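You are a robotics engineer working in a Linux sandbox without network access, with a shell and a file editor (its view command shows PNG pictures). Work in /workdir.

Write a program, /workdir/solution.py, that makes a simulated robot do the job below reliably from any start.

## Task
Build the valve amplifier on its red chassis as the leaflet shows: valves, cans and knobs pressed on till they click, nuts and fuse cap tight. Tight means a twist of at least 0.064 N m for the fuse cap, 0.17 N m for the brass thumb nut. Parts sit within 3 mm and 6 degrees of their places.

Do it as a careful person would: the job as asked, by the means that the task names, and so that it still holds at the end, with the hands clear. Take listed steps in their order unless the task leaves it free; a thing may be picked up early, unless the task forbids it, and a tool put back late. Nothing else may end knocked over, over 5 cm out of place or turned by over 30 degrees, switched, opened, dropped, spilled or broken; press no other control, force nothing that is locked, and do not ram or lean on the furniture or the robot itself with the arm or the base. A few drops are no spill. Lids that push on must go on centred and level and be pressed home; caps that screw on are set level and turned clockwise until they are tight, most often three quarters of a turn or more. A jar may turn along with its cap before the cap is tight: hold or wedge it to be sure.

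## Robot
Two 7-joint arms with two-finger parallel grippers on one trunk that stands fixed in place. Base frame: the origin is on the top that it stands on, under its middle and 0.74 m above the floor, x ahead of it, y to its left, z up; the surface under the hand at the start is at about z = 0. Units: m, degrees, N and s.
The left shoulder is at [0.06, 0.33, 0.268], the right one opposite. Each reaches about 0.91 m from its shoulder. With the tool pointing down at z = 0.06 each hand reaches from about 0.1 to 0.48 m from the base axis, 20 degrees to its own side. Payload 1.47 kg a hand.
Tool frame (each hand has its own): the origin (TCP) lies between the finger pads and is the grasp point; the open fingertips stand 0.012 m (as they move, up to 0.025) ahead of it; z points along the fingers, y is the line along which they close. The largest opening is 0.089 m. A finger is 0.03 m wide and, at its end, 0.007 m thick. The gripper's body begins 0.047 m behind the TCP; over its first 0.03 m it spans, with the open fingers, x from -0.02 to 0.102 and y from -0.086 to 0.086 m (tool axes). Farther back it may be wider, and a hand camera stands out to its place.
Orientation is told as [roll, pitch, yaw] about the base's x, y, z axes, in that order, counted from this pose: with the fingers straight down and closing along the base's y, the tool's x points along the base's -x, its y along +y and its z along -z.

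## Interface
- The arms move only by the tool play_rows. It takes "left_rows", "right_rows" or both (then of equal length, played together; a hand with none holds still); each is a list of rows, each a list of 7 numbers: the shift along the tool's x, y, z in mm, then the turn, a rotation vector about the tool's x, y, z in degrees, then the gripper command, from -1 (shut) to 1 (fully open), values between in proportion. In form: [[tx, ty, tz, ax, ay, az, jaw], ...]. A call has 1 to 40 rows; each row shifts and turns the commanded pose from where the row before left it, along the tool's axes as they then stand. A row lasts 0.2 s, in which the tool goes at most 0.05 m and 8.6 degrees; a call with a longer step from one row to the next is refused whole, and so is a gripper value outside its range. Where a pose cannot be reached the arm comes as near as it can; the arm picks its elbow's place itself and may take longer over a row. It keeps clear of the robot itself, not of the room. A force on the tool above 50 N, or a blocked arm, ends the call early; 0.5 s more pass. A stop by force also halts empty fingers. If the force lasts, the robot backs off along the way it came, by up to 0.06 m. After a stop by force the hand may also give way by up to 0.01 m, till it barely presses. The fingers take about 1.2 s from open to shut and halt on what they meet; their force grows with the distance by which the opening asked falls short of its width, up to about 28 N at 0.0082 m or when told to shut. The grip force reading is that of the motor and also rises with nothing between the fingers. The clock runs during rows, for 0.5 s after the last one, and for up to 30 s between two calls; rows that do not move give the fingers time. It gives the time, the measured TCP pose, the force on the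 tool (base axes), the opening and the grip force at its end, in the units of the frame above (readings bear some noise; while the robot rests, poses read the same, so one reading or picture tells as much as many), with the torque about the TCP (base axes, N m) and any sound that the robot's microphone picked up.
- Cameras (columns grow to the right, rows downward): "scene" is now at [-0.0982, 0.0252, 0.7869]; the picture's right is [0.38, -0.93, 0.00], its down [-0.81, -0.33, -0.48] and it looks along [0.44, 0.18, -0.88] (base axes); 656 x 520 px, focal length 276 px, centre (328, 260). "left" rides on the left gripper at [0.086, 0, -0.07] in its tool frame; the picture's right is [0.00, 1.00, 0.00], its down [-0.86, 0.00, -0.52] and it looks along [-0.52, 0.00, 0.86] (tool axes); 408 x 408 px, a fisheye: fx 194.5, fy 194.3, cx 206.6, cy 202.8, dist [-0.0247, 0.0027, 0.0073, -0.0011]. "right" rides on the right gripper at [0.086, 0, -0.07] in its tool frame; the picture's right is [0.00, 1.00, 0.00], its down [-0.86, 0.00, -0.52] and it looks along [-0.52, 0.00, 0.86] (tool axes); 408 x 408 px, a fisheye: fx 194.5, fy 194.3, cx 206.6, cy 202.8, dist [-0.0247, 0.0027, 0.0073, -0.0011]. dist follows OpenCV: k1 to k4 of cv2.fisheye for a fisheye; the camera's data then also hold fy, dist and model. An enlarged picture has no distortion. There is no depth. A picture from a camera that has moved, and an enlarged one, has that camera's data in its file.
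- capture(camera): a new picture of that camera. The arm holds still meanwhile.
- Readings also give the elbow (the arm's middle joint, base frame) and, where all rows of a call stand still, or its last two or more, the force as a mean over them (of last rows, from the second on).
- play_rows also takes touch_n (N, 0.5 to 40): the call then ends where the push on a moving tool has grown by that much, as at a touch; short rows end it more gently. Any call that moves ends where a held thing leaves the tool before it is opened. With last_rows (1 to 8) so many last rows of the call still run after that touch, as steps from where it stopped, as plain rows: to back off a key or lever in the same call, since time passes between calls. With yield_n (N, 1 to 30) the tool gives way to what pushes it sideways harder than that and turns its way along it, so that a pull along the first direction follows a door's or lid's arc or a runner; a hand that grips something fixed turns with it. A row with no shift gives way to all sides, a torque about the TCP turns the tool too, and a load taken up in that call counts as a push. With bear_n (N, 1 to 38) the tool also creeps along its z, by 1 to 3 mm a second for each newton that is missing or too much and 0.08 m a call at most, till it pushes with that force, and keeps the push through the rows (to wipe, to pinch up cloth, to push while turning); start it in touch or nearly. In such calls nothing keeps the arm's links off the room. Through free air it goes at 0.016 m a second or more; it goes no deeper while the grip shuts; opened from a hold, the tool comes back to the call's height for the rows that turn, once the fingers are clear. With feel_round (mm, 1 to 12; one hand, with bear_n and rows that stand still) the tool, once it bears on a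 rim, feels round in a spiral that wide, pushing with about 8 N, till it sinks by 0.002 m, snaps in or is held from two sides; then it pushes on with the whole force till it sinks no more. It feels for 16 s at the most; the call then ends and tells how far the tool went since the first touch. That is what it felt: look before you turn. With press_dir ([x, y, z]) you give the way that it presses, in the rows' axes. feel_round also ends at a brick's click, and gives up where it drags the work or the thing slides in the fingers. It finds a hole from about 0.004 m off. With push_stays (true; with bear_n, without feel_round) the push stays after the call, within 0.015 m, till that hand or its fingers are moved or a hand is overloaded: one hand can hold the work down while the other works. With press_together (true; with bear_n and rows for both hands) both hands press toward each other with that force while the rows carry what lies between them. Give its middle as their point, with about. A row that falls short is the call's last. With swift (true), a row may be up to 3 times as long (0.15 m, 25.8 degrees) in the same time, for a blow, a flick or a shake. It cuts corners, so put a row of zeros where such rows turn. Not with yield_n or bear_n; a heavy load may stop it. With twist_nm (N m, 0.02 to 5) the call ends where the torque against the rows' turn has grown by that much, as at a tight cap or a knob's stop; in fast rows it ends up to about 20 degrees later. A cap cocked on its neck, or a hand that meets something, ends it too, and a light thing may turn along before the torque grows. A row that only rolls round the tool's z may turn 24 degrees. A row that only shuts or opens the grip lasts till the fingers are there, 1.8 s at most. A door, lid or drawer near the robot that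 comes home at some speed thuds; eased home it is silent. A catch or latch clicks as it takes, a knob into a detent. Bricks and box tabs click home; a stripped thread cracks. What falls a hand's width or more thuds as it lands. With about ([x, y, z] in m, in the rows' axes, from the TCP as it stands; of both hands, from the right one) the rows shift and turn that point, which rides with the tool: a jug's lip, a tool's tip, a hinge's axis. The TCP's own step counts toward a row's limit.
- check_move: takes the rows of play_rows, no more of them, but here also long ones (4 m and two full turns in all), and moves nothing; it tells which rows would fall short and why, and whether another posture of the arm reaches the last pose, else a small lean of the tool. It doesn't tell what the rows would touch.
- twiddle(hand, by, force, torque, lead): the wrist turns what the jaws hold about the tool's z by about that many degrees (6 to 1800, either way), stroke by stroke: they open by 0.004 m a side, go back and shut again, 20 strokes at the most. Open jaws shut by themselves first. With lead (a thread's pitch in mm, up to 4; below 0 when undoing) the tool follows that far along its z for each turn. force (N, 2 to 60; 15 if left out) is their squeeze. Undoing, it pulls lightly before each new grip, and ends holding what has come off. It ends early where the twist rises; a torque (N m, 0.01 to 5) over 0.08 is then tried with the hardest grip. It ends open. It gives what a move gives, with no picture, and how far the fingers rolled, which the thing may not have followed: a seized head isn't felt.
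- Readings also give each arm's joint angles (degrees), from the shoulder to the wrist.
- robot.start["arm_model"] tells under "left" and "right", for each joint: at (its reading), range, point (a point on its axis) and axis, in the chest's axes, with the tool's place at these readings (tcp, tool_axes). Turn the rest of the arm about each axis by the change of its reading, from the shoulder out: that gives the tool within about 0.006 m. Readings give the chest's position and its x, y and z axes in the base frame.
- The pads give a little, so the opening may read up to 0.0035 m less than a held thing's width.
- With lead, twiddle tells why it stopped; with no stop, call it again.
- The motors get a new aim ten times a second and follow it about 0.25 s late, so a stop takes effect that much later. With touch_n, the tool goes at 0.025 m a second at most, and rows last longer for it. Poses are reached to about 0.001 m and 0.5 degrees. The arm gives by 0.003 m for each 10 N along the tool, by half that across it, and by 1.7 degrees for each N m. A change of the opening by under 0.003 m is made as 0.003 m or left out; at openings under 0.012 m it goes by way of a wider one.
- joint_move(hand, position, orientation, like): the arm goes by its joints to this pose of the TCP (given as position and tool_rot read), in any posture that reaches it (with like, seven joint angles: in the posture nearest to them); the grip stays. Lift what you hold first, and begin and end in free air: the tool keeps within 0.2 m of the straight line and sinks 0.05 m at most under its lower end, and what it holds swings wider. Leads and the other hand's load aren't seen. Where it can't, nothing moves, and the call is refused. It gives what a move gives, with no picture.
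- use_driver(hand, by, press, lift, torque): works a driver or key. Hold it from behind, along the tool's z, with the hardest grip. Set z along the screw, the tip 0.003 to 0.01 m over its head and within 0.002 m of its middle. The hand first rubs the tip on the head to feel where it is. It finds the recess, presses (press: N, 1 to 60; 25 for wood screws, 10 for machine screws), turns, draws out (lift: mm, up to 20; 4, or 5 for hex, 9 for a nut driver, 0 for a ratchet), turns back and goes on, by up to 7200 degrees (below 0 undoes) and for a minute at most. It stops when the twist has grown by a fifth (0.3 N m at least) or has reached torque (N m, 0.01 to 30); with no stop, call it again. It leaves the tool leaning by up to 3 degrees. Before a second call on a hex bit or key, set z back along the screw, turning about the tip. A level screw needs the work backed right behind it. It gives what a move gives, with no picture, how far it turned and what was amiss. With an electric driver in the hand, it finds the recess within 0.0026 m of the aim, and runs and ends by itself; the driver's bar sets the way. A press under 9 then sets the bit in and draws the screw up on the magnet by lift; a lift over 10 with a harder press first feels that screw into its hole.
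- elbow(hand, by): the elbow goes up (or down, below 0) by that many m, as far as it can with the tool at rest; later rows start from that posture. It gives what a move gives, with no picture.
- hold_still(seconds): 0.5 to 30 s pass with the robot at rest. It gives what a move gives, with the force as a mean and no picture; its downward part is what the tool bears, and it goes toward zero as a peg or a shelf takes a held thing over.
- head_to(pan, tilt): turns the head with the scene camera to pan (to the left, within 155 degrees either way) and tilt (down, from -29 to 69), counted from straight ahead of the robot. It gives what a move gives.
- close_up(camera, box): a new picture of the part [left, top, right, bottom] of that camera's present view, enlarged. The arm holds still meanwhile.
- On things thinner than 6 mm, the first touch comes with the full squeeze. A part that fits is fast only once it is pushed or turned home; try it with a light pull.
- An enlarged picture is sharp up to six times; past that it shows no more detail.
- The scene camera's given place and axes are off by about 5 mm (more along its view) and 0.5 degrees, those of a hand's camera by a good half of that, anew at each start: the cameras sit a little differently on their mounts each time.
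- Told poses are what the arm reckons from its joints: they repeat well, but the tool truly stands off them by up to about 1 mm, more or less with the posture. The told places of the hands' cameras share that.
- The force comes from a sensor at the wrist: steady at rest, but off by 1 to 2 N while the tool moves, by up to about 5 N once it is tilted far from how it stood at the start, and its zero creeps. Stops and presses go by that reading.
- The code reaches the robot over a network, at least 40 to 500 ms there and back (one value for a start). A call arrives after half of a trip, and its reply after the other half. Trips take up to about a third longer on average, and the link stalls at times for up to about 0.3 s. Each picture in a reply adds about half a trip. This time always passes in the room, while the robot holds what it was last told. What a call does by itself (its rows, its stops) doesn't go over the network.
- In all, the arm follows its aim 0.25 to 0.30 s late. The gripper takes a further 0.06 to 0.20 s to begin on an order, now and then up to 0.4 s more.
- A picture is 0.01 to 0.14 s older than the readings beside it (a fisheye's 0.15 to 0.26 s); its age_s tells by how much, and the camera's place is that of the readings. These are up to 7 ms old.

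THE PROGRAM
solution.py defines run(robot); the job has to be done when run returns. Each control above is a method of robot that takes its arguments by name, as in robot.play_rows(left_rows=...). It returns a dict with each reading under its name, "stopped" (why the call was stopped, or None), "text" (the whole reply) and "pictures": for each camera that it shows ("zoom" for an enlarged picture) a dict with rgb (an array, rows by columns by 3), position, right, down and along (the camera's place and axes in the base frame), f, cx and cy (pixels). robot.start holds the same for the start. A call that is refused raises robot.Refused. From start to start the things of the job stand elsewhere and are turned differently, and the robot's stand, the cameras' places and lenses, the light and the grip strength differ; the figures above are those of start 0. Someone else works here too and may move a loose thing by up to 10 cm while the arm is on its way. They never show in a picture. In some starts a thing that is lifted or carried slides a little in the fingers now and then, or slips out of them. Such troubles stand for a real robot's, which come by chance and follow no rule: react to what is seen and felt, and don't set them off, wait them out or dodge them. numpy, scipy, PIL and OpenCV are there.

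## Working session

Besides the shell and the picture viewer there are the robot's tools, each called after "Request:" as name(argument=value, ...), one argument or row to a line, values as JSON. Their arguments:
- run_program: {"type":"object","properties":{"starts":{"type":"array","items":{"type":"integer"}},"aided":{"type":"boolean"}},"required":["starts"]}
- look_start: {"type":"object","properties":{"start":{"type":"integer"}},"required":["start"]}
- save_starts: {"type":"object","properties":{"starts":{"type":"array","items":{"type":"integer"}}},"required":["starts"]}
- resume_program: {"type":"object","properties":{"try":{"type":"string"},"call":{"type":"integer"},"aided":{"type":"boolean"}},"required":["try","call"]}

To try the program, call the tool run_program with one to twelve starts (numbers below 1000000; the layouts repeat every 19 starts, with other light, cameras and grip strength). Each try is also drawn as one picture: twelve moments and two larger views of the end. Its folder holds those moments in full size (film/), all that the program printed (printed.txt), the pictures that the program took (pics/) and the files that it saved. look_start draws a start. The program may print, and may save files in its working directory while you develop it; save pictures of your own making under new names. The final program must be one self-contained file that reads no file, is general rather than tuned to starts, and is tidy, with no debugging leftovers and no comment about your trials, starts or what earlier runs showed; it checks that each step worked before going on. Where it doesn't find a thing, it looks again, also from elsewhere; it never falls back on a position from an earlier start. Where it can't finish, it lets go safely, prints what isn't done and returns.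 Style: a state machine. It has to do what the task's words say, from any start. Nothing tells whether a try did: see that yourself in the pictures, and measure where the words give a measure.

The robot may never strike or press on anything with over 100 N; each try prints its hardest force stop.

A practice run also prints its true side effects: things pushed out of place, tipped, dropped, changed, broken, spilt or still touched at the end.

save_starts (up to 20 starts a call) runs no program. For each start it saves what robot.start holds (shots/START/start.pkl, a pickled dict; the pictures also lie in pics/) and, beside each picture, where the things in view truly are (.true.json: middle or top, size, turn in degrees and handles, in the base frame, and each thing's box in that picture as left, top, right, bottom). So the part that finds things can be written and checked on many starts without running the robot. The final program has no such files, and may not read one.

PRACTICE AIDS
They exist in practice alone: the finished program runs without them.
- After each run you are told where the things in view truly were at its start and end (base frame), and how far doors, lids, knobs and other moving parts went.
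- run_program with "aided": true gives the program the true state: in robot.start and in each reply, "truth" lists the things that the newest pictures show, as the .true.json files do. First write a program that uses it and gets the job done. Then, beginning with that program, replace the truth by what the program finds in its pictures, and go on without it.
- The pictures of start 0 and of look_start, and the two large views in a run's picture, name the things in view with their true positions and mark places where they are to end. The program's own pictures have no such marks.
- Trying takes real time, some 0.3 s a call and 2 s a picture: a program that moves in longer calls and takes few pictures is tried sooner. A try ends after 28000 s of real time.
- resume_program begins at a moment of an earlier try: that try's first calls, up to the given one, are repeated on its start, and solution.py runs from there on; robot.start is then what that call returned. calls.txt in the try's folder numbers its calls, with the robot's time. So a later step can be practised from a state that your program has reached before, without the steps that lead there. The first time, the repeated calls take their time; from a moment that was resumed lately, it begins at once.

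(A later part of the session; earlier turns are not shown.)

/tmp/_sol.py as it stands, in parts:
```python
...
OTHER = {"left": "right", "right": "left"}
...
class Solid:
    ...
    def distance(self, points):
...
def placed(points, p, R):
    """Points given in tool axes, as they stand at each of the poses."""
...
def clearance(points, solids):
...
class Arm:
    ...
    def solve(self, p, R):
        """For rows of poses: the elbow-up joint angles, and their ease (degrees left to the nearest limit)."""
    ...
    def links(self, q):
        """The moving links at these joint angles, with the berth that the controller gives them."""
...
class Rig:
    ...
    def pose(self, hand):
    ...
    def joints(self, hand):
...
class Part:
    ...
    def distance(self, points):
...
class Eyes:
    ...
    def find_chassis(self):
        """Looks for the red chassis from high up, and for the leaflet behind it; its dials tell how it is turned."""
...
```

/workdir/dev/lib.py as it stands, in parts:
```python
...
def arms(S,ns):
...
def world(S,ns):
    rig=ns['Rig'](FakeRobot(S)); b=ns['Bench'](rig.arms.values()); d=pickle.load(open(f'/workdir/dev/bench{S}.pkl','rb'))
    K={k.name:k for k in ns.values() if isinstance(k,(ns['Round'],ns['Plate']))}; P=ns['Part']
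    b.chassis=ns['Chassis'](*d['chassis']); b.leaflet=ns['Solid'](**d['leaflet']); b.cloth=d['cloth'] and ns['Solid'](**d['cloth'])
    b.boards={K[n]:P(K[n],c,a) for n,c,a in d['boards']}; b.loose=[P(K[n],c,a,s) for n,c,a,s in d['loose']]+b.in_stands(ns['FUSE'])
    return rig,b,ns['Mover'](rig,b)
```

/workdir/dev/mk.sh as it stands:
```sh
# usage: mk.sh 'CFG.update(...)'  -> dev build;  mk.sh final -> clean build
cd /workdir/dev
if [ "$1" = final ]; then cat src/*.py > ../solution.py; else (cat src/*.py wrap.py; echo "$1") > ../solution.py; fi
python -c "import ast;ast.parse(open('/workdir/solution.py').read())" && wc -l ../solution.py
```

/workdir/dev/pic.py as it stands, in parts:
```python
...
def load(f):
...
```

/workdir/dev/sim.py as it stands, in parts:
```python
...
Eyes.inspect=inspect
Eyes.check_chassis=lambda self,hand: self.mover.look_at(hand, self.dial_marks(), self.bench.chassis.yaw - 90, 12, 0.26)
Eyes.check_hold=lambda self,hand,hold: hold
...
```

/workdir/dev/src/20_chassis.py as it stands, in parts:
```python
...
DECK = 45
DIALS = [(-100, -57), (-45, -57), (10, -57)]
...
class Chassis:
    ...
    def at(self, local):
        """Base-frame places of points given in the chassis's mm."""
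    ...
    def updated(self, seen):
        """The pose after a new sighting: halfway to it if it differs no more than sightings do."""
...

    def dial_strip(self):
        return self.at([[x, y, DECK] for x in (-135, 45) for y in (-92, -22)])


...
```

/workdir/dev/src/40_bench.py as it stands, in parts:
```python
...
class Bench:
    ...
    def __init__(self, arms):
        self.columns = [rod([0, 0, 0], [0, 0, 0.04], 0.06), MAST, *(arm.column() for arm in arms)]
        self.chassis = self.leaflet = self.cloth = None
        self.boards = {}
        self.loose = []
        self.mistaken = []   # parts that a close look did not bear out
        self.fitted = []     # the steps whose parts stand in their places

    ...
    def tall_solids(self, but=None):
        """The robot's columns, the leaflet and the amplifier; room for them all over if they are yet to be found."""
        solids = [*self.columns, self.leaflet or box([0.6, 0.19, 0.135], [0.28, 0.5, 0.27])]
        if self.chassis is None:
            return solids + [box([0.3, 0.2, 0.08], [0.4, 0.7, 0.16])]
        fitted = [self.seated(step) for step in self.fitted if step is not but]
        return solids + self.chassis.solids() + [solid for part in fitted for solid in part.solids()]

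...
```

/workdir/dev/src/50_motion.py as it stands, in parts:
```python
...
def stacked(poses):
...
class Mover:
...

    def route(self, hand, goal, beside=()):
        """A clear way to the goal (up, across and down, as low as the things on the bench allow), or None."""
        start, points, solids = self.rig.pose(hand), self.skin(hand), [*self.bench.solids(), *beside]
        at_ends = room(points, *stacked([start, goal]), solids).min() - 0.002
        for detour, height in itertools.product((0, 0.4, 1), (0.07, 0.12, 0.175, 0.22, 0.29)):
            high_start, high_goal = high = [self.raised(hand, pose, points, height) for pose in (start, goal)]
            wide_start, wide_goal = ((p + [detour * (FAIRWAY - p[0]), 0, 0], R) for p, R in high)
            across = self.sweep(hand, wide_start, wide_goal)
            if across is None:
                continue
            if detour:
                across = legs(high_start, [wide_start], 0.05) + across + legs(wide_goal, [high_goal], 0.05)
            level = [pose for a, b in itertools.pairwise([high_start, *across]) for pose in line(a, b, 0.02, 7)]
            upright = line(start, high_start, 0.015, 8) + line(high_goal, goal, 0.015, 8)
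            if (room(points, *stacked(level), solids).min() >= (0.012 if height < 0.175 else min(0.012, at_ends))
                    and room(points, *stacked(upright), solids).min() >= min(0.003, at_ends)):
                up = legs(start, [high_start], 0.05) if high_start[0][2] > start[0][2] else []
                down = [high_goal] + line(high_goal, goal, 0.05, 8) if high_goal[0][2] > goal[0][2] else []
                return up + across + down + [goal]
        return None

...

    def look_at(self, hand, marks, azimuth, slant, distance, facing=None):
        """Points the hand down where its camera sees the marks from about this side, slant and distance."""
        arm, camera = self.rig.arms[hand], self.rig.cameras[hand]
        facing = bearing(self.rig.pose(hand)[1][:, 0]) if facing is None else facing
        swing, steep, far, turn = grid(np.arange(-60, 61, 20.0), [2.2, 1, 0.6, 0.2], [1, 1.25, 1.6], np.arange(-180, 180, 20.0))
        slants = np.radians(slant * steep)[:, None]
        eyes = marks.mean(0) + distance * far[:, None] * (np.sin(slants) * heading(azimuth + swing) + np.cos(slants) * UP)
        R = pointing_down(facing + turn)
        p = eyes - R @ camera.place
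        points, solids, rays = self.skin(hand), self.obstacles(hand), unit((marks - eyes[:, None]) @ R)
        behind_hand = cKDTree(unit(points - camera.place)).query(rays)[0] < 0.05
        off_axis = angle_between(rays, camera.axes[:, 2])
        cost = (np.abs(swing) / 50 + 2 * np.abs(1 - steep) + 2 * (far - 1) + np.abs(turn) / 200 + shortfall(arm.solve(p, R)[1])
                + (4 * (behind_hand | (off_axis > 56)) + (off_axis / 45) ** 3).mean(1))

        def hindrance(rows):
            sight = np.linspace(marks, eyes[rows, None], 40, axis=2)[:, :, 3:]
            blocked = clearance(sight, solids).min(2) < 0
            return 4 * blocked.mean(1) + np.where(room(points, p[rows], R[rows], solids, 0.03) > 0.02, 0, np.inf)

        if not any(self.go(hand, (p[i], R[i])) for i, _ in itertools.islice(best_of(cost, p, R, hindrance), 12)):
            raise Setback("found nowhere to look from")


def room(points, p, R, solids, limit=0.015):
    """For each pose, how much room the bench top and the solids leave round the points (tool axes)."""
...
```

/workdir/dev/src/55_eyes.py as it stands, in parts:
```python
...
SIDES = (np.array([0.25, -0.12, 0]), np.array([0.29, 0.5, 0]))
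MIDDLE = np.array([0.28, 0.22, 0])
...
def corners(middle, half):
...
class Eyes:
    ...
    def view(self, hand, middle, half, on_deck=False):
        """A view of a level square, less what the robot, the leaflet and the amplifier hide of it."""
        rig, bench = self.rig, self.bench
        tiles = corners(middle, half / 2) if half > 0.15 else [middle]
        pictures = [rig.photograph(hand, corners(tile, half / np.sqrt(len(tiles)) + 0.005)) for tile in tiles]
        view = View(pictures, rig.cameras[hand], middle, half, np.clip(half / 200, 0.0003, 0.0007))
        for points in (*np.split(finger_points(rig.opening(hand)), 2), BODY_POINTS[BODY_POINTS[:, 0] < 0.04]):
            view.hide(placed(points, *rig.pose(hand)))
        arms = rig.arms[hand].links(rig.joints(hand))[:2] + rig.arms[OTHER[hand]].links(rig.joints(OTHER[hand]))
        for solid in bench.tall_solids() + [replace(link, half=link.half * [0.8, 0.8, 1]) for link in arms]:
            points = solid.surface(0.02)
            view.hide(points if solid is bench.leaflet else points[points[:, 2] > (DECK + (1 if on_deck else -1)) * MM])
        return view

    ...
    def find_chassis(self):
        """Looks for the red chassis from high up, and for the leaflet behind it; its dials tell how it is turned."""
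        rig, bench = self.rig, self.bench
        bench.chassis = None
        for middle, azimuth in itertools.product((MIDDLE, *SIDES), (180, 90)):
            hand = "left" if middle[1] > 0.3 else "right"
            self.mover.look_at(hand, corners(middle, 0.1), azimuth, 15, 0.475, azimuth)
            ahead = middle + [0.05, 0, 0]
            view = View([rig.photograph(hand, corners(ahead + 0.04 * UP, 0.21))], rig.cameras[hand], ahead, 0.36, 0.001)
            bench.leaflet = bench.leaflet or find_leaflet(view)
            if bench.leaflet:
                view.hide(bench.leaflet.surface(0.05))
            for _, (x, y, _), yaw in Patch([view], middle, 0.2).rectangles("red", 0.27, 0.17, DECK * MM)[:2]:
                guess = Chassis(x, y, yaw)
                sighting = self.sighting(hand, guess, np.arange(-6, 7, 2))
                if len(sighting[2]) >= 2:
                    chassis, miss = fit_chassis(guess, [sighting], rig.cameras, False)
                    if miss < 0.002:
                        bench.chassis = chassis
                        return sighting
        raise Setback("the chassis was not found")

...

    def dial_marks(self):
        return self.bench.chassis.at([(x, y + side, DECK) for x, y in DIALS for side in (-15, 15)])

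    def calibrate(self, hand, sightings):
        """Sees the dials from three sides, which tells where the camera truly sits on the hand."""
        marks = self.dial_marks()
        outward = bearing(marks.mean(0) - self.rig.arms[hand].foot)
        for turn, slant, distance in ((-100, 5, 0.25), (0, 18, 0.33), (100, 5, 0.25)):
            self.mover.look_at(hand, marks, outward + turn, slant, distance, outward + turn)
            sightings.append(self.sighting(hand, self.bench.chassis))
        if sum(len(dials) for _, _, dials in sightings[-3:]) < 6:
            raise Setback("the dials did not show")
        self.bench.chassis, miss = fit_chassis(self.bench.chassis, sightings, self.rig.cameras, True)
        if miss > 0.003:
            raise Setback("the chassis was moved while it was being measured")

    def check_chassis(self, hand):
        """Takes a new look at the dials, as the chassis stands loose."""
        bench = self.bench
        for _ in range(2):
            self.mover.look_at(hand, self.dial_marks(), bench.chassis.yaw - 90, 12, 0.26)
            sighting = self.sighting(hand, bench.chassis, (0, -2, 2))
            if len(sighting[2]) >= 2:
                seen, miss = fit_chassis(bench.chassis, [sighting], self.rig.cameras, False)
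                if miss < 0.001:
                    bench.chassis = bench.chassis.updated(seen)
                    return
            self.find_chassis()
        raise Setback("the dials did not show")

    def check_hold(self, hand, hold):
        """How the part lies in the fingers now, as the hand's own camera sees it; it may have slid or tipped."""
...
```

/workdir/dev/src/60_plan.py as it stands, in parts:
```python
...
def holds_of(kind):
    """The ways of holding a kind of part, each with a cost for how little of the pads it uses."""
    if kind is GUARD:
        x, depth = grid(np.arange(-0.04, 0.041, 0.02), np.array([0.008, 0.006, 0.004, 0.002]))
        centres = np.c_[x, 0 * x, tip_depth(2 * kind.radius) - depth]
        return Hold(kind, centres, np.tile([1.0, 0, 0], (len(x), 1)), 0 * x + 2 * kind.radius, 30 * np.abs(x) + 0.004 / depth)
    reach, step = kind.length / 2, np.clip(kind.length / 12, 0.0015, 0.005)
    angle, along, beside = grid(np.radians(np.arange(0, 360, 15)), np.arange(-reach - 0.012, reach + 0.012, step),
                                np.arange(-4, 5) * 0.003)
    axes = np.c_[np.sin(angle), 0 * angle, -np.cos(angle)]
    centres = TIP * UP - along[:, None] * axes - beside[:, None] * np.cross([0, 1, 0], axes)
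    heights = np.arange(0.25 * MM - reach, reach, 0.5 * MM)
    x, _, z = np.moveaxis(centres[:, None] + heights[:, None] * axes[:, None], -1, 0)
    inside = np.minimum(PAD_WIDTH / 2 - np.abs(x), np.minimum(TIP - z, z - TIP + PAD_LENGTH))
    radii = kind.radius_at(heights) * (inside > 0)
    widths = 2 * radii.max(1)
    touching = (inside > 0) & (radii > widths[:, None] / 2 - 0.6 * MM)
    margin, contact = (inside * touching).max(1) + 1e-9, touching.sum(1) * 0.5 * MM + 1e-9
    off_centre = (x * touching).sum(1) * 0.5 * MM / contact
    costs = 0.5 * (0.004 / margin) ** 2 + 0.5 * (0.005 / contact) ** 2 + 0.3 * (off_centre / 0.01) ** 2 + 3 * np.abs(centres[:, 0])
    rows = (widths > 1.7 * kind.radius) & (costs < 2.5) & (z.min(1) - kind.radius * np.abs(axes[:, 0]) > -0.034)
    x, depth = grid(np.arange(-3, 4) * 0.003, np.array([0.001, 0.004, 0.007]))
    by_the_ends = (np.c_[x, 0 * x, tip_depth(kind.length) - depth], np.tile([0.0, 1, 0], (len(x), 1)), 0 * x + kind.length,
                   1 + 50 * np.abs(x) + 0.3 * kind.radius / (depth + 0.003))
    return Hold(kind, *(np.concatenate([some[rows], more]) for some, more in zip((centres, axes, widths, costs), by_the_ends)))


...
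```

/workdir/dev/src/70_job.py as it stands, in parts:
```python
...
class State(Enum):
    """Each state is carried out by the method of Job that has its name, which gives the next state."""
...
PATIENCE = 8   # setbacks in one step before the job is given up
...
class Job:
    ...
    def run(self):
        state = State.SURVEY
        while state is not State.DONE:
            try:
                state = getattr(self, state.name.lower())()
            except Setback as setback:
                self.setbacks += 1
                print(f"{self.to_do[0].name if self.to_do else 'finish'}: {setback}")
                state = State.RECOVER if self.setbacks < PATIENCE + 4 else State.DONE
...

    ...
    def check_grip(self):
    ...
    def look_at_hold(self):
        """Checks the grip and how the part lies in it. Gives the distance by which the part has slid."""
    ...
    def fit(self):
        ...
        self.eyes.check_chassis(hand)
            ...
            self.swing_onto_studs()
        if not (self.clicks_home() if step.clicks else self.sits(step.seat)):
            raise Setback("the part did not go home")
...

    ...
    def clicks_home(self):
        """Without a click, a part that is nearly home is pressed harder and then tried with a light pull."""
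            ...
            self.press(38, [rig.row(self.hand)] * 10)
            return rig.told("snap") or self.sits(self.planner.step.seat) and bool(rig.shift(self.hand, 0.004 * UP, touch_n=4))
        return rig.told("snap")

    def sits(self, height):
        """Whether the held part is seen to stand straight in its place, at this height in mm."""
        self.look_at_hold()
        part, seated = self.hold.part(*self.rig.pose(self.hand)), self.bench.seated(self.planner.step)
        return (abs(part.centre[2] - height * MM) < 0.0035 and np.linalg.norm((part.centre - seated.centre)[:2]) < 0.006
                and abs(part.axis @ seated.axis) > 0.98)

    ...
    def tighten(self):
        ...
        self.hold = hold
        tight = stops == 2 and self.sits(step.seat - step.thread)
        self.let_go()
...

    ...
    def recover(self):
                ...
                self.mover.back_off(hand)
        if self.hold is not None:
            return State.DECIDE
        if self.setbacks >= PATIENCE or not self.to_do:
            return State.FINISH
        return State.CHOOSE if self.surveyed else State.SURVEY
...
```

View /workdir/pics/m.png

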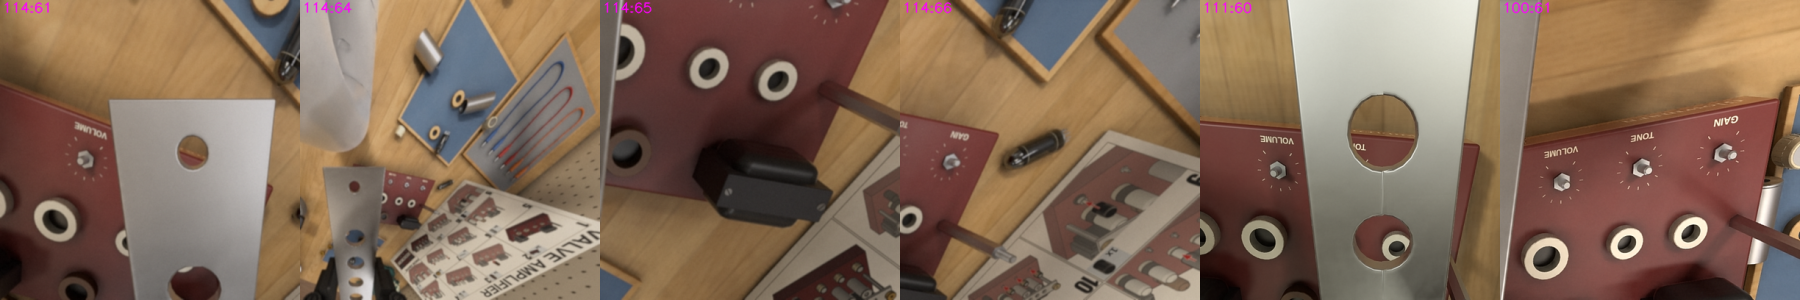

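```bash
cd /workdir/runs; sed -n '/^5[5-9] /,/^67 /p' 020_start114/log.txt | cut -c1-260; echo; grep -A12 '^86 ' 020_start105/log.txt | cut -c1-420
```

```text
55 67.5 play_rows right_rows=14 swift=True  R [373.7,-110.8,57.6] [0.3,-0.3,90.1] F[0.0,0.2,-0.1] T[-0.03,0.0,-0.01] w53.9/0.0 q[38,2,-3,147,1,31,124]
56 69.1 play_rows right_rows=1 touch_n=4  R [374.6,-109.4,36.6] [-0.2,-0.5,89.7] F[0.0,0.2,0.2] T[-0.03,0.0,-0.01] w53.9/0.0 q[38,6,-2,147,1,26,124]
57 71.2 play_rows right_rows=1  R [374.6,-109.4,36.8] [-0.3,-0.3,89.7] F[0.1,-0.2,0.7] T[0.16,0.05,-0.01] w38.1/27.7 q[38,6,-3,147,1,26,125]
58 72.5 play_rows right_rows=2  R [375.0,-109.8,86.2] [0.1,-0.2,89.7] F[0.0,0.2,-1.5] T[-0.08,0.0,-0.01] w38.1/27.2 q[38,-2,-3,146,0,36,125]
   [58]  R phi90[24,54]x-39
   [58] cpu 0.4
   [58] == DECIDE guard
   [58] cpu 0.1
   [58] == FIT guard
59 72.5 check_move right_rows=16  every row is in reach
60 77.0 play_rows right_rows=16 swift=True  R [365.0,262.4,230.0] [0.2,0.1,-50.4] F[0.1,0.1,-1.2] T[0.03,0.04,-0.01] w38.1/27.6 q[54,44,16,54,-11,83,-62]
61 77.0 close_up camera=right 
62 77.0 check_move right_rows=5  every row is in reach
63 79.5 play_rows right_rows=5 swift=True  R [199.7,143.5,389.6] [0.2,-0.3,-59.5] F[0.2,0.1,-1.3] T[0.03,0.05,-0.02] w38.1/27.4 q[55,5,20,85,-2,91,-46]
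64 79.5 close_up camera=right 
65 79.5 close_up camera=right 
66 79.5 close_up camera=right 
67 79.5 check_move right_rows=3  every row is in reach

86 118.8 close_up camera=left 
   [86] HOLD phi-45[2,49]x11  err[ 0.3 -0.2 -0.7] tilt 0/2 -> phi-43[1,49]x10  err[ 0.2 -0.4  0.2] tilt 2/2
87 120.5 play_rows left_rows=1 touch_n=4  L [188.6,245.0,107.8] [0.1,-43.0,-109.7] F[0.0,-0.1,-0.6] T[-0.03,0.03,-0.03] w6.4/27.3 q[-10,-44,-12,178,26,74,40]
88 126.8 play_rows left_rows=3 bear_n=8 press_dir=[0.68, -0.0, 0.73] feel_round=3  L [187.1,244.2,89.7] [-0.1,-44.2,-109.5] F[-0.2,-0.6,0.5] T[-0.03,0.03,-0.01] w6.4/27.2 q[-8,-38,-13,179,28,69,36] the left tool went since the first touch: [-0.0018, -0.0012, -0.0148] stopped in row 3 (left hand): it sank and bears again, or is held from two sides
89 126.8 close_up camera=left 
   [89] HOLD phi-43[1,49]x10  err[ 0.1 -0.8 -0.6] tilt 1/2 -> phi-44[-13,35]x0  err[ 0.2 -0.6 13. ] tilt 0/2
   [89] SETBACK the part did not go home
   [89] == RECOVER fuse
90 128.4 play_rows left_rows=3  L [186.0,244.2,149.5] [-0.1,-44.1,-109.5] F[-0.4,-0.2,-0.9] T[-0.05,-0.02,0.02] w6.4/27.7 q[-12,-52,-12,175,25,85,45]
   [90] cpu 0.0
   [90] == DECIDE fuse
   [90] cpu 0.1
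   [90] == PUT_DOWN fuse
```

```bash
cd /workdir/dev/src; python - <<'E'
import re
def sub(f,a,b,n=1):
    s=open(f).read(); assert s.count(a)>=1,(f,a); assert n!=1 or s.count(a)==1,(f,a,s.count(a)); open(f,'w').write(s.replace(a,b))
# load against the arms
sub('50_motion.py','''    def route(self, hand, goal, beside=()):''','''    def load_room(self, hand, poses):
        """The least room between a hand's load and the arms. The controller does not know of the load."""
        if not len(self.load[hand]):
            return np.inf
        arm, (p, R) = self.rig.arms[hand], stacked(poses)
        others = self.rig.arms[OTHER[hand]].links(self.rig.joints(OTHER[hand]))
        return min(clearance(points, others + arm.links(q)[:2]).min()
                   for points, q in zip(placed(self.load[hand][::3], p, R), arm.solve(p, R)[0]))

    def route(self, hand, goal, beside=()):''')
sub('50_motion.py','''                    and room(points, *stacked(upright), solids).min() >= min(0.003, at_ends)):''','''                    and room(points, *stacked(upright), solids).min() >= min(0.003, at_ends)
                    and self.load_room(hand, level + upright) >= min(0, self.load_room(hand, [start]) - 0.002)):''')
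sub('50_motion.py','''    def look_at(self, hand, marks, azimuth, slant, distance, facing=None):
        """Points the hand down where its camera sees the marks from about this side, slant and distance."""''','''    def look_at(self, hand, marks, azimuth, slant, distance, facing=None, strict=4):
        """Points the hand down where its camera sees the marks from about this side, slant and distance.
        The stricter, the more of those it gives up to see every mark."""''')
sub('50_motion.py','''[2.2, 1, 0.6, 0.2], [1, 1.25, 1.6]''','''[2.2, 1, 0.6, 0.2, -1], [1, 1.25, 1.6]''')
sub('50_motion.py','''(4 * (behind_hand | (off_axis > 56))''','''(strict * (behind_hand | (off_axis > 56))''')
sub('50_motion.py','''return 4 * blocked.mean(1)''','''return strict * blocked.mean(1)''')
sub('55_eyes.py','''bench.chassis.yaw - 90, 12, 0.26)''','''bench.chassis.yaw - 90, 12, 0.26, strict=16)''')
sub('55_eyes.py','''        rig, bench = self.rig, self.bench
        bench.chassis = None
        for middle, azimuth in itertools.product((MIDDLE, *SIDES), (180, 90)):
            hand = "left" if middle[1] > 0.3 else "right"
            self.mover.look_at(hand, corners(middle, 0.1), azimuth, 15, 0.475, azimuth)
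''','''        rig, bench = self.rig, self.bench
        bench.lost = True
        for middle, azimuth in itertools.product((MIDDLE, *SIDES), (180, 90)):
            hand = next((who for who in OTHER if len(self.mover.load[who])), "left" if middle[1] > 0.3 else "right")
            self.mover.look_at(hand, corners(middle, 0.1), azimuth, 15, 0.475, azimuth)
''')
sub('55_eyes.py','''                guess = Chassis(x, y, yaw)
                sighting = self.sighting(hand, guess, np.arange(-6, 7, 2))
''','''                guess = Chassis(x, y, yaw)
                if len(self.mover.load[hand]):
                    self.face_dials(hand, guess)
                sighting = self.sighting(hand, guess, np.arange(-6, 7, 2))
''')
sub('55_eyes.py','''                        bench.chassis = chassis
''','''                        bench.chassis, bench.lost = chassis, False
''')
sub('55_eyes.py','''    def dial_marks(self):
        return self.bench.chassis.at([(x, y + side, DECK) for x, y in DIALS for side in (-15, 15)])
''','''    def face_dials(self, hand, chassis):
        self.mover.look_at(hand, chassis.dial_marks(), chassis.yaw - 90, 12, 0.26, strict=16)
''')
sub('55_eyes.py','marks = self.dial_marks()','marks = self.bench.chassis.dial_marks()')
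sub('55_eyes.py','self.mover.look_at(hand, self.dial_marks(), bench.chassis.yaw - 90, 12, 0.26, strict=16)','self.face_dials(hand, bench.chassis)')
sub('55_eyes.py','bench.chassis = bench.chassis.updated(seen)','bench.chassis, bench.lost = bench.chassis.updated(seen), False')
sub('20_chassis.py','''    def dial_strip(self):''','''    def dial_marks(self):
        return self.at([(x, y + side, DECK) for x, y in DIALS for side in (-15, 15)])

    def dial_strip(self):''')
sub('40_bench.py','''        self.boards = {}
''','''        self.lost = True     # whether the chassis has yet to be found, or found again
        self.boards = {}
''')
sub('40_bench.py','''        if self.chassis is None:
''','''        if self.lost:
''')
# small parts get finer holds
sub('60_plan.py','np.arange(-4, 5) * 0.003)','np.arange(-4, 5) * (0.003 if kind.radius > 0.005 else 0.002))')
sub('70_job.py','''self.clicks_home() if step.clicks else self.sits(step.seat)):''','''self.clicks_home() if step.clicks else self.seated()):''')
sub('70_job.py','''self.sits(self.planner.step.seat) and bool''','''self.seated() and bool''')
sub('70_job.py','''    def sits(self, height):
        """Whether the held part is seen to stand straight in its place, at this height in mm."""
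        self.look_at_hold()
        part, seated = self.hold.part(*self.rig.pose(self.hand)), self.bench.seated(self.planner.step)
''','''    def seated(self):
        """Whether the held part is in its seat, as the hand feels or, as it may have slid, as the camera sees."""
        self.check_grip()
        seat = self.planner.step.seat
        return self.sits(self.hold, seat) or self.sits(self.eyes.check_hold(self.hand, self.hold), seat)

    def sits(self, hold, height):
        """Whether a part that is held so stands straight in its place, at this height in mm."""
        part, seated = hold.part(*self.rig.pose(self.hand)), self.bench.seated(self.planner.step)
''')
sub('70_job.py','''self.sits(step.seat - step.thread)''','''self.sits(self.eyes.check_hold(hand, hold), step.seat - step.thread)''')
sub('70_job.py','''        if self.hold is not None:
            return State.DECIDE
''','''        if self.hold is not None:
            self.look_at_hold()
            return State.DECIDE
''')
sub('70_job.py','except Setback as setback:','except (Setback, ValueError, cv2.error) as setback:')
E
cd ..; sed -i 's/^Eyes.check_chassis=.*/Eyes.check_chassis=lambda self,hand: self.face_dials(hand,self.bench.chassis)/; s/^Job.sits=.*/Job.sits=lambda self,h,z: True/' sim.py; sed -i "s/b.chassis=ns\['Chassis'\](\*d\['chassis'\]);/b.chassis=ns['Chassis'](*d['chassis']); b.lost=False;/" lib.py
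bash mk.sh 'CFG.update(bad=5,tmax=520,steps=[7,10,11,12,13,14],virtual=[0,1,2,3,4,5,6])'; (K=7 V=1 timeout 500 python sim.py 114 111 2>&1 | cut -c1-200)
```

```text
2171 ../solution.py
114 guard  pick R phi90[-15,15] lean1 | fit lean0 | t=29 cpu=1
114 first nut  pick L phi15[-3,40] lean12 | fit lean15 | tighten L 260 lean0 | t=160 cpu=7
114 second nut  pick R phi0[-4,33] lean0 | fit lean0 | tighten L 260 lean0 | t=292 cpu=12
114 fuse  pick L phi-45[1,49] lean45 | fit lean45 | t=321 cpu=17
114 fuse cap  pick L phi-45[-17,30] lean48 | fit lean45 | tighten L 20 lean60 | t=442 cpu=24
114 gain knob  pick L phi-45[-12,36] lean30 | fit lean45 | t=471 cpu=30
114 tone knob  pick L phi-180[-41,-4] lean14 | pass_over phi0[-3,34] | fit lean0 | t=514 cpu=37
114 volume knob  pick L phi0[-7,30] lean0 | fit lean0 | t=543 cpu=43
The amplifier is built.
114 t=546 calls=242 cpu=43 
111 guard  pick R phi90[-15,15] lean0 | fit lean0 | t=29 cpu=1
111 first nut  pick R phi45[-10,37] lean43 | fit lean45 | tighten L 300 lean0 | t=171 cpu=6
111 second nut  pick R phi-120[-23,21] lean29 | put_down | pick R phi-90[-28,2] lean10 | pass_over phi0[2,39] | fit lean0 | tighten L 260 lean0 | t=337 cpu=13
111 fuse  pick L phi-30[-1,46] lean30 | fit lean30 | t=370 cpu=18
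111 fuse cap  pick R phi-90[-30,0] lean1 | pass_over phi-30[2,49] | fit lean30 | tighten L 40 lean45 | t=475 cpu=26
111 gain knob  pick L phi165[-45,-2] lean15 | pass_over phi0[-1,36] | fit lean0 | t=519 cpu=32
111 tone knob  pick L phi0[-7,30] lean0 | fit lean0 | t=549 cpu=37
111 volume knob  pick L phi0[-7,30] lean0 | fit lean0 | t=577 cpu=42
The amplifier is built.
111 t=579 calls=240 cpu=42 
```

```bash
cd /workdir/dev/src; python - <<'E'
def sub(f,a,b,n=1):
    s=open(f).read(); assert s.count(a)==1,(f,a,s.count(a)); open(f,'w').write(s.replace(a,b))
sub('70_job.py','''        if self.hold is not None:
            self.look_at_hold()
''','''        if self.surveyed and self.bench.lost and self.setbacks < PATIENCE:
            self.eyes.find_chassis()
        if self.hold is not None:
            self.look_at_hold()
''')
E
cd ..; bash mk.sh 'CFG.update(bad=5,tmax=560,steps=[7,10,11,12,13,14],virtual=[0,1,2,3,4,5,6])'
```

```text
2173 ../solution.py
```

Request:
run_program(
  starts=[100,105,111,114],
  aided=true,
)

```text
start 100: the program ran to its end; ended at 563 s after 338 calls; force stops 0; side effects: none; picture: runs/021_start100/film.png
truly, at the start (base frame, m): amplifier chassis middle [0.275, 0.225, 0.077], turned -90.0 degrees; fuse middle [0.23, 0.01, 0.025], turned -90.0 degrees; valve guard middle [0.375, -0.07, 0.02], turned -90.0 degrees; small valve middle [0.318, 0.461, 0.019], turned -171.0 degrees; screening can middle [0.284, 0.377, 0.014], turned -90.0 degrees; power valve middle [0.305, 0.01, 0.053], turned -90.0 degrees; small valve middle [0.399, 0.41, 0.02], turned -167.0 degrees; screening can middle [0.323, 0.581, 0.023], turned 68.0 degrees; power valve middle [0.305, -0.07, 0.053], turned -90.0 degrees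; rectifier valve middle [0.293, -0.122, 0.024], turned 21.0 degrees; cream knob middle [0.221, 0.503, 0.019], turned -80.0 degrees; cream knob middle [0.179, 0.6, 0.014], turned -36.0 degrees; cream knob middle [0.234, 0.396, 0.019], turned 85.0 degrees; fuse cap middle [0.253, -0.073, 0.021], turned -85.0 degrees; brass thumb nut middle [0.255, -0.199, 0.016], turned -16.0 degrees; brass thumb nut middle [0.079, -0.127, 0.007], turned 168.0 degrees
truly, at the end (base frame, m): amplifier chassis middle [0.275, 0.224, 0.077], turned -90.0 degrees; fuse middle [0.216, 0.133, 0.061], turned 101.0 degrees; valve guard middle [0.269, 0.224, 0.138], turned -90.0 degrees; small valve middle [0.318, 0.461, 0.019], turned -171.0 degrees; screening can middle [0.284, 0.377, 0.014], turned -90.0 degrees; power valve middle [0.304, 0.009, 0.053], turned -90.0 degrees; small valve middle [0.399, 0.41, 0.02], turned -167.0 degrees; screening can middle [0.323, 0.581, 0.023], turned 68.0 degrees; power valve middle [0.305, -0.071, 0.053], turned -90.0 degrees; rectifier valve middle [0.293, -0.124, 0.024], turned -22.0 degrees; cream knob middle [0.221, 0.503, 0.019], turned -80.0 degrees; cream knob middle [0.179, 0.6, 0.014], turned -36.0 degrees; cream knob middle [0.234, 0.396, 0.019], turned 85.0 degrees; fuse cap middle [0.216, 0.129, 0.069], turned 41.0 degrees; brass thumb nut middle [0.255, -0.2, 0.016], turned -16.0 degrees; brass thumb nut middle [0.079, -0.127, 0.007], turned 168.0 degrees
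fuse cap: the part is not in its place
dev stop
end t=563 calls=338 real=1260 cpu=40  Xtighten@331

start 105: the program ran to its end; ended at 225 s after 145 calls; force stops 0; side effects: none; picture: runs/021_start105/film.png
truly, at the start (base frame, m): amplifier chassis middle [0.29, 0.231, 0.077], turned -147.0 degrees; fuse middle [0.23, 0.01, 0.025], turned -90.0 degrees; valve guard middle [0.375, -0.07, 0.02], turned -90.0 degrees; small valve middle [0.338, 0.464, 0.02], turned 93.0 degrees; screening can middle [0.337, 0.552, 0.023], turned 47.0 degrees; power valve middle [0.305, 0.01, 0.053], turned -90.0 degrees; small valve middle [0.296, 0.461, 0.019], turned 30.0 degrees; screening can middle [0.363, 0.41, 0.023], turned -174.0 degrees; power valve middle [0.284, -0.094, 0.024], turned 51.0 degrees; rectifier valve middle [0.144, -0.038, 0.015], turned -62.0 degrees; cream knob middle [0.147, 0.535, 0.01], turned 135.0 degrees; cream knob middle [0.386, 0.466, 0.019], turned 139.0 degrees; cream knob middle [0.205, 0.571, 0.019], turned -149.0 degrees; fuse cap middle [0.347, -0.247, 0.011], turned 97.0 degrees; brass thumb nut middle [0.22, -0.2, 0.016], turned -179.0 degrees; brass thumb nut middle [0.28, -0.211, 0.011], turned -112.0 degrees
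truly, at the end (base frame, m): amplifier chassis middle [0.29, 0.231, 0.077], turned -146.0 degrees; fuse middle [0.182, 0.231, 0.061], turned -169.0 degrees; valve guard middle [0.286, 0.235, 0.138], turned 33.0 degrees; small valve middle [0.338, 0.464, 0.02], turned 93.0 degrees; screening can middle [0.337, 0.552, 0.023], turned 47.0 degrees; power valve middle [0.305, 0.01, 0.053], turned -90.0 degrees; small valve middle [0.296, 0.461, 0.019], turned 30.0 degrees; screening can middle [0.363, 0.41, 0.023], turned -174.0 degrees; power valve middle [0.284, -0.094, 0.024], turned 51.0 degrees; rectifier valve middle [0.144, -0.038, 0.015], turned -62.0 degrees; cream knob middle [0.147, 0.535, 0.01], turned 135.0 degrees; cream knob middle [0.386, 0.466, 0.019], turned 139.0 degrees; cream knob middle [0.205, 0.571, 0.019], turned -149.0 degrees; fuse cap middle [0.182, 0.231, 0.069], turned -35.0 degrees; brass thumb nut middle [0.22, -0.2, 0.016], turned -179.0 degrees; brass thumb nut middle [0.28, -0.211, 0.011], turned -112.0 degrees
fuse cap: no hand can get at the part to turn it
fuse cap: no hand can get at the part to turn it
fuse cap: no hand can get at the part to turn it
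fuse cap: no hand can get at the part to turn it
fuse cap: no hand can get at the part to turn it
no hand can get at the part to turn it
dev stop
end t=223 calls=145 real=515 cpu=44  Xtighten@125 Xtighten@129 Xtighten@133 Xtighten@137 Xtighten@141 Xtighten@145

start 111: the program ran to its end; ended at 478 s after 459 calls; force stops 0; side effects: none; picture: runs/021_start111/film.png
truly, at the start (base frame, m): amplifier chassis middle [0.284, 0.204, 0.077], turned 176.0 degrees; fuse middle [0.23, 0.01, 0.025], turned -90.0 degrees; valve guard middle [0.375, -0.07, 0.02], turned -90.0 degrees; small valve middle [0.273, 0.563, 0.02], turned 10.0 degrees; screening can middle [0.251, 0.438, 0.023], turned 2.0 degrees; power valve middle [0.305, 0.01, 0.053], turned -90.0 degrees; small valve middle [0.145, 0.563, 0.011], turned -5.0 degrees; screening can middle [0.381, 0.478, 0.023], turned -84.0 degrees; power valve middle [0.302, 0.058, 0.024], turned 175.0 degrees; rectifier valve middle [0.334, -0.117, 0.024], turned 23.0 degrees; cream knob middle [0.352, 0.401, 0.019], turned 30.0 degrees; cream knob middle [0.141, 0.5, 0.01], turned 151.0 degrees; cream knob middle [0.309, 0.55, 0.019], turned -105.0 degrees; fuse cap middle [0.259, -0.106, 0.021], turned -69.0 degrees; brass thumb nut middle [0.304, -0.215, 0.011], turned -9.0 degrees; brass thumb nut middle [0.176, -0.17, 0.011], turned 98.0 degrees
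truly, at the end (base frame, m): amplifier chassis middle [0.284, 0.204, 0.077], turned 176.0 degrees; fuse middle [0.196, 0.231, 0.048], turned 106.0 degrees; valve guard middle [0.285, 0.21, 0.138], turned 176.0 degrees; small valve middle [0.273, 0.563, 0.02], turned 10.0 degrees; screening can middle [0.251, 0.438, 0.023], turned 2.0 degrees; power valve middle [0.305, 0.01, 0.053], turned -90.0 degrees; small valve middle [0.145, 0.563, 0.011], turned -5.0 degrees; screening can middle [0.381, 0.478, 0.023], turned -84.0 degrees; power valve middle [0.302, 0.055, 0.025], turned -104.0 degrees; rectifier valve middle [0.329, -0.12, 0.024], turned 21.0 degrees; cream knob middle [0.352, 0.401, 0.019], turned 30.0 degrees; cream knob middle [0.141, 0.5, 0.01], turned 151.0 degrees; cream knob middle [0.309, 0.55, 0.019], turned -105.0 degrees; brass thumb nut middle [0.304, -0.215, 0.011], turned -9.0 degrees; brass thumb nut middle [0.176, -0.17, 0.011], turned 98.0 degrees; blue patch lead middle [0.468, 0.593, 0.011]
fuse cap: the part did not go home
fuse cap: the part is not in its place
fuse cap: no fuse cap was found
fuse cap: no fuse cap was found
fuse cap: no fuse cap was found
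no fuse cap was found
dev stop
end t=477 calls=459 real=1142 cpu=123  Xfit@119 Xtighten@138 search search search search search search search Xsearch@224 search search search search search search Xsearch@302 search search search search search search Xsearch@381 search search search search search search Xsearch@459

start 114: the program ran to its end; ended at 366 s after 316 calls; force stops 0; side effects: va guard is still touched; picture: runs/021_start114/film.png
truly, at the start (base frame, m): amplifier chassis middle [0.291, 0.206, 0.077], turned -159.0 degrees; fuse middle [0.23, 0.01, 0.025], turned -90.0 degrees; valve guard middle [0.375, -0.07, 0.02], turned -90.0 degrees; small valve middle [0.444, 0.349, 0.011], turned 147.0 degrees; screening can middle [0.346, 0.51, 0.023], turned 131.0 degrees; power valve middle [0.305, 0.01, 0.053], turned -90.0 degrees; small valve middle [0.336, 0.412, 0.019], turned -166.0 degrees; screening can middle [0.181, 0.501, 0.021], turned 79.0 degrees; power valve middle [0.305, -0.07, 0.053], turned -90.0 degrees; rectifier valve middle [0.306, -0.185, 0.024], turned -13.0 degrees; cream knob middle [0.262, 0.649, 0.01], turned -92.0 degrees; cream knob middle [0.213, 0.371, 0.011], turned 170.0 degrees; cream knob middle [0.415, 0.51, 0.019], turned 90.0 degrees; fuse cap middle [0.255, -0.06, 0.021], turned 71.0 degrees; brass thumb nut middle [0.181, -0.152, 0.009], turned -4.0 degrees; brass thumb nut middle [0.198, -0.094, 0.016], turned 178.0 degrees
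truly, at the end (base frame, m): amplifier chassis middle [0.291, 0.206, 0.077], turned -159.0 degrees; fuse middle [0.23, 0.01, 0.025], turned -90.0 degrees; valve guard middle [0.315, 0.289, 0.213], turned 0.0 degrees; small valve middle [0.444, 0.349, 0.011], turned 147.0 degrees; screening can middle [0.346, 0.51, 0.023], turned 131.0 degrees; power valve middle [0.305, 0.01, 0.053], turned -90.0 degrees; small valve middle [0.336, 0.412, 0.019], turned -166.0 degrees; screening can middle [0.181, 0.501, 0.021], turned 79.0 degrees; power valve middle [0.305, -0.07, 0.053], turned -90.0 degrees; rectifier valve middle [0.307, -0.182, 0.023], turned 68.0 degrees; cream knob middle [0.262, 0.649, 0.01], turned -92.0 degrees; cream knob middle [0.213, 0.371, 0.011], turned 170.0 degrees; cream knob middle [0.415, 0.51, 0.019], turned 90.0 degrees; fuse cap middle [0.254, -0.056, 0.02], turned 105.0 degrees; brass thumb nut middle [0.181, -0.152, 0.009], turned -4.0 degrees; brass thumb nut middle [0.198, -0.094, 0.016], turned 178.0 degrees
guard: found nowhere to look from
guard: found nowhere to look from
guard: the right hand did not get there: stopped in row 6 (right hand): the arm was blocked; the commanded pose is now the measured one
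guard: found nowhere to look from
guard: found nowhere to look from
found nowhere to look from
dev stop
end t=366 calls=316 real=966 cpu=75  Xfit@106 Xrecover@145 !leant@186 Xrecover@186 !leant@188 Xrecover@231 Xrecover@271 Xrecover@316
```

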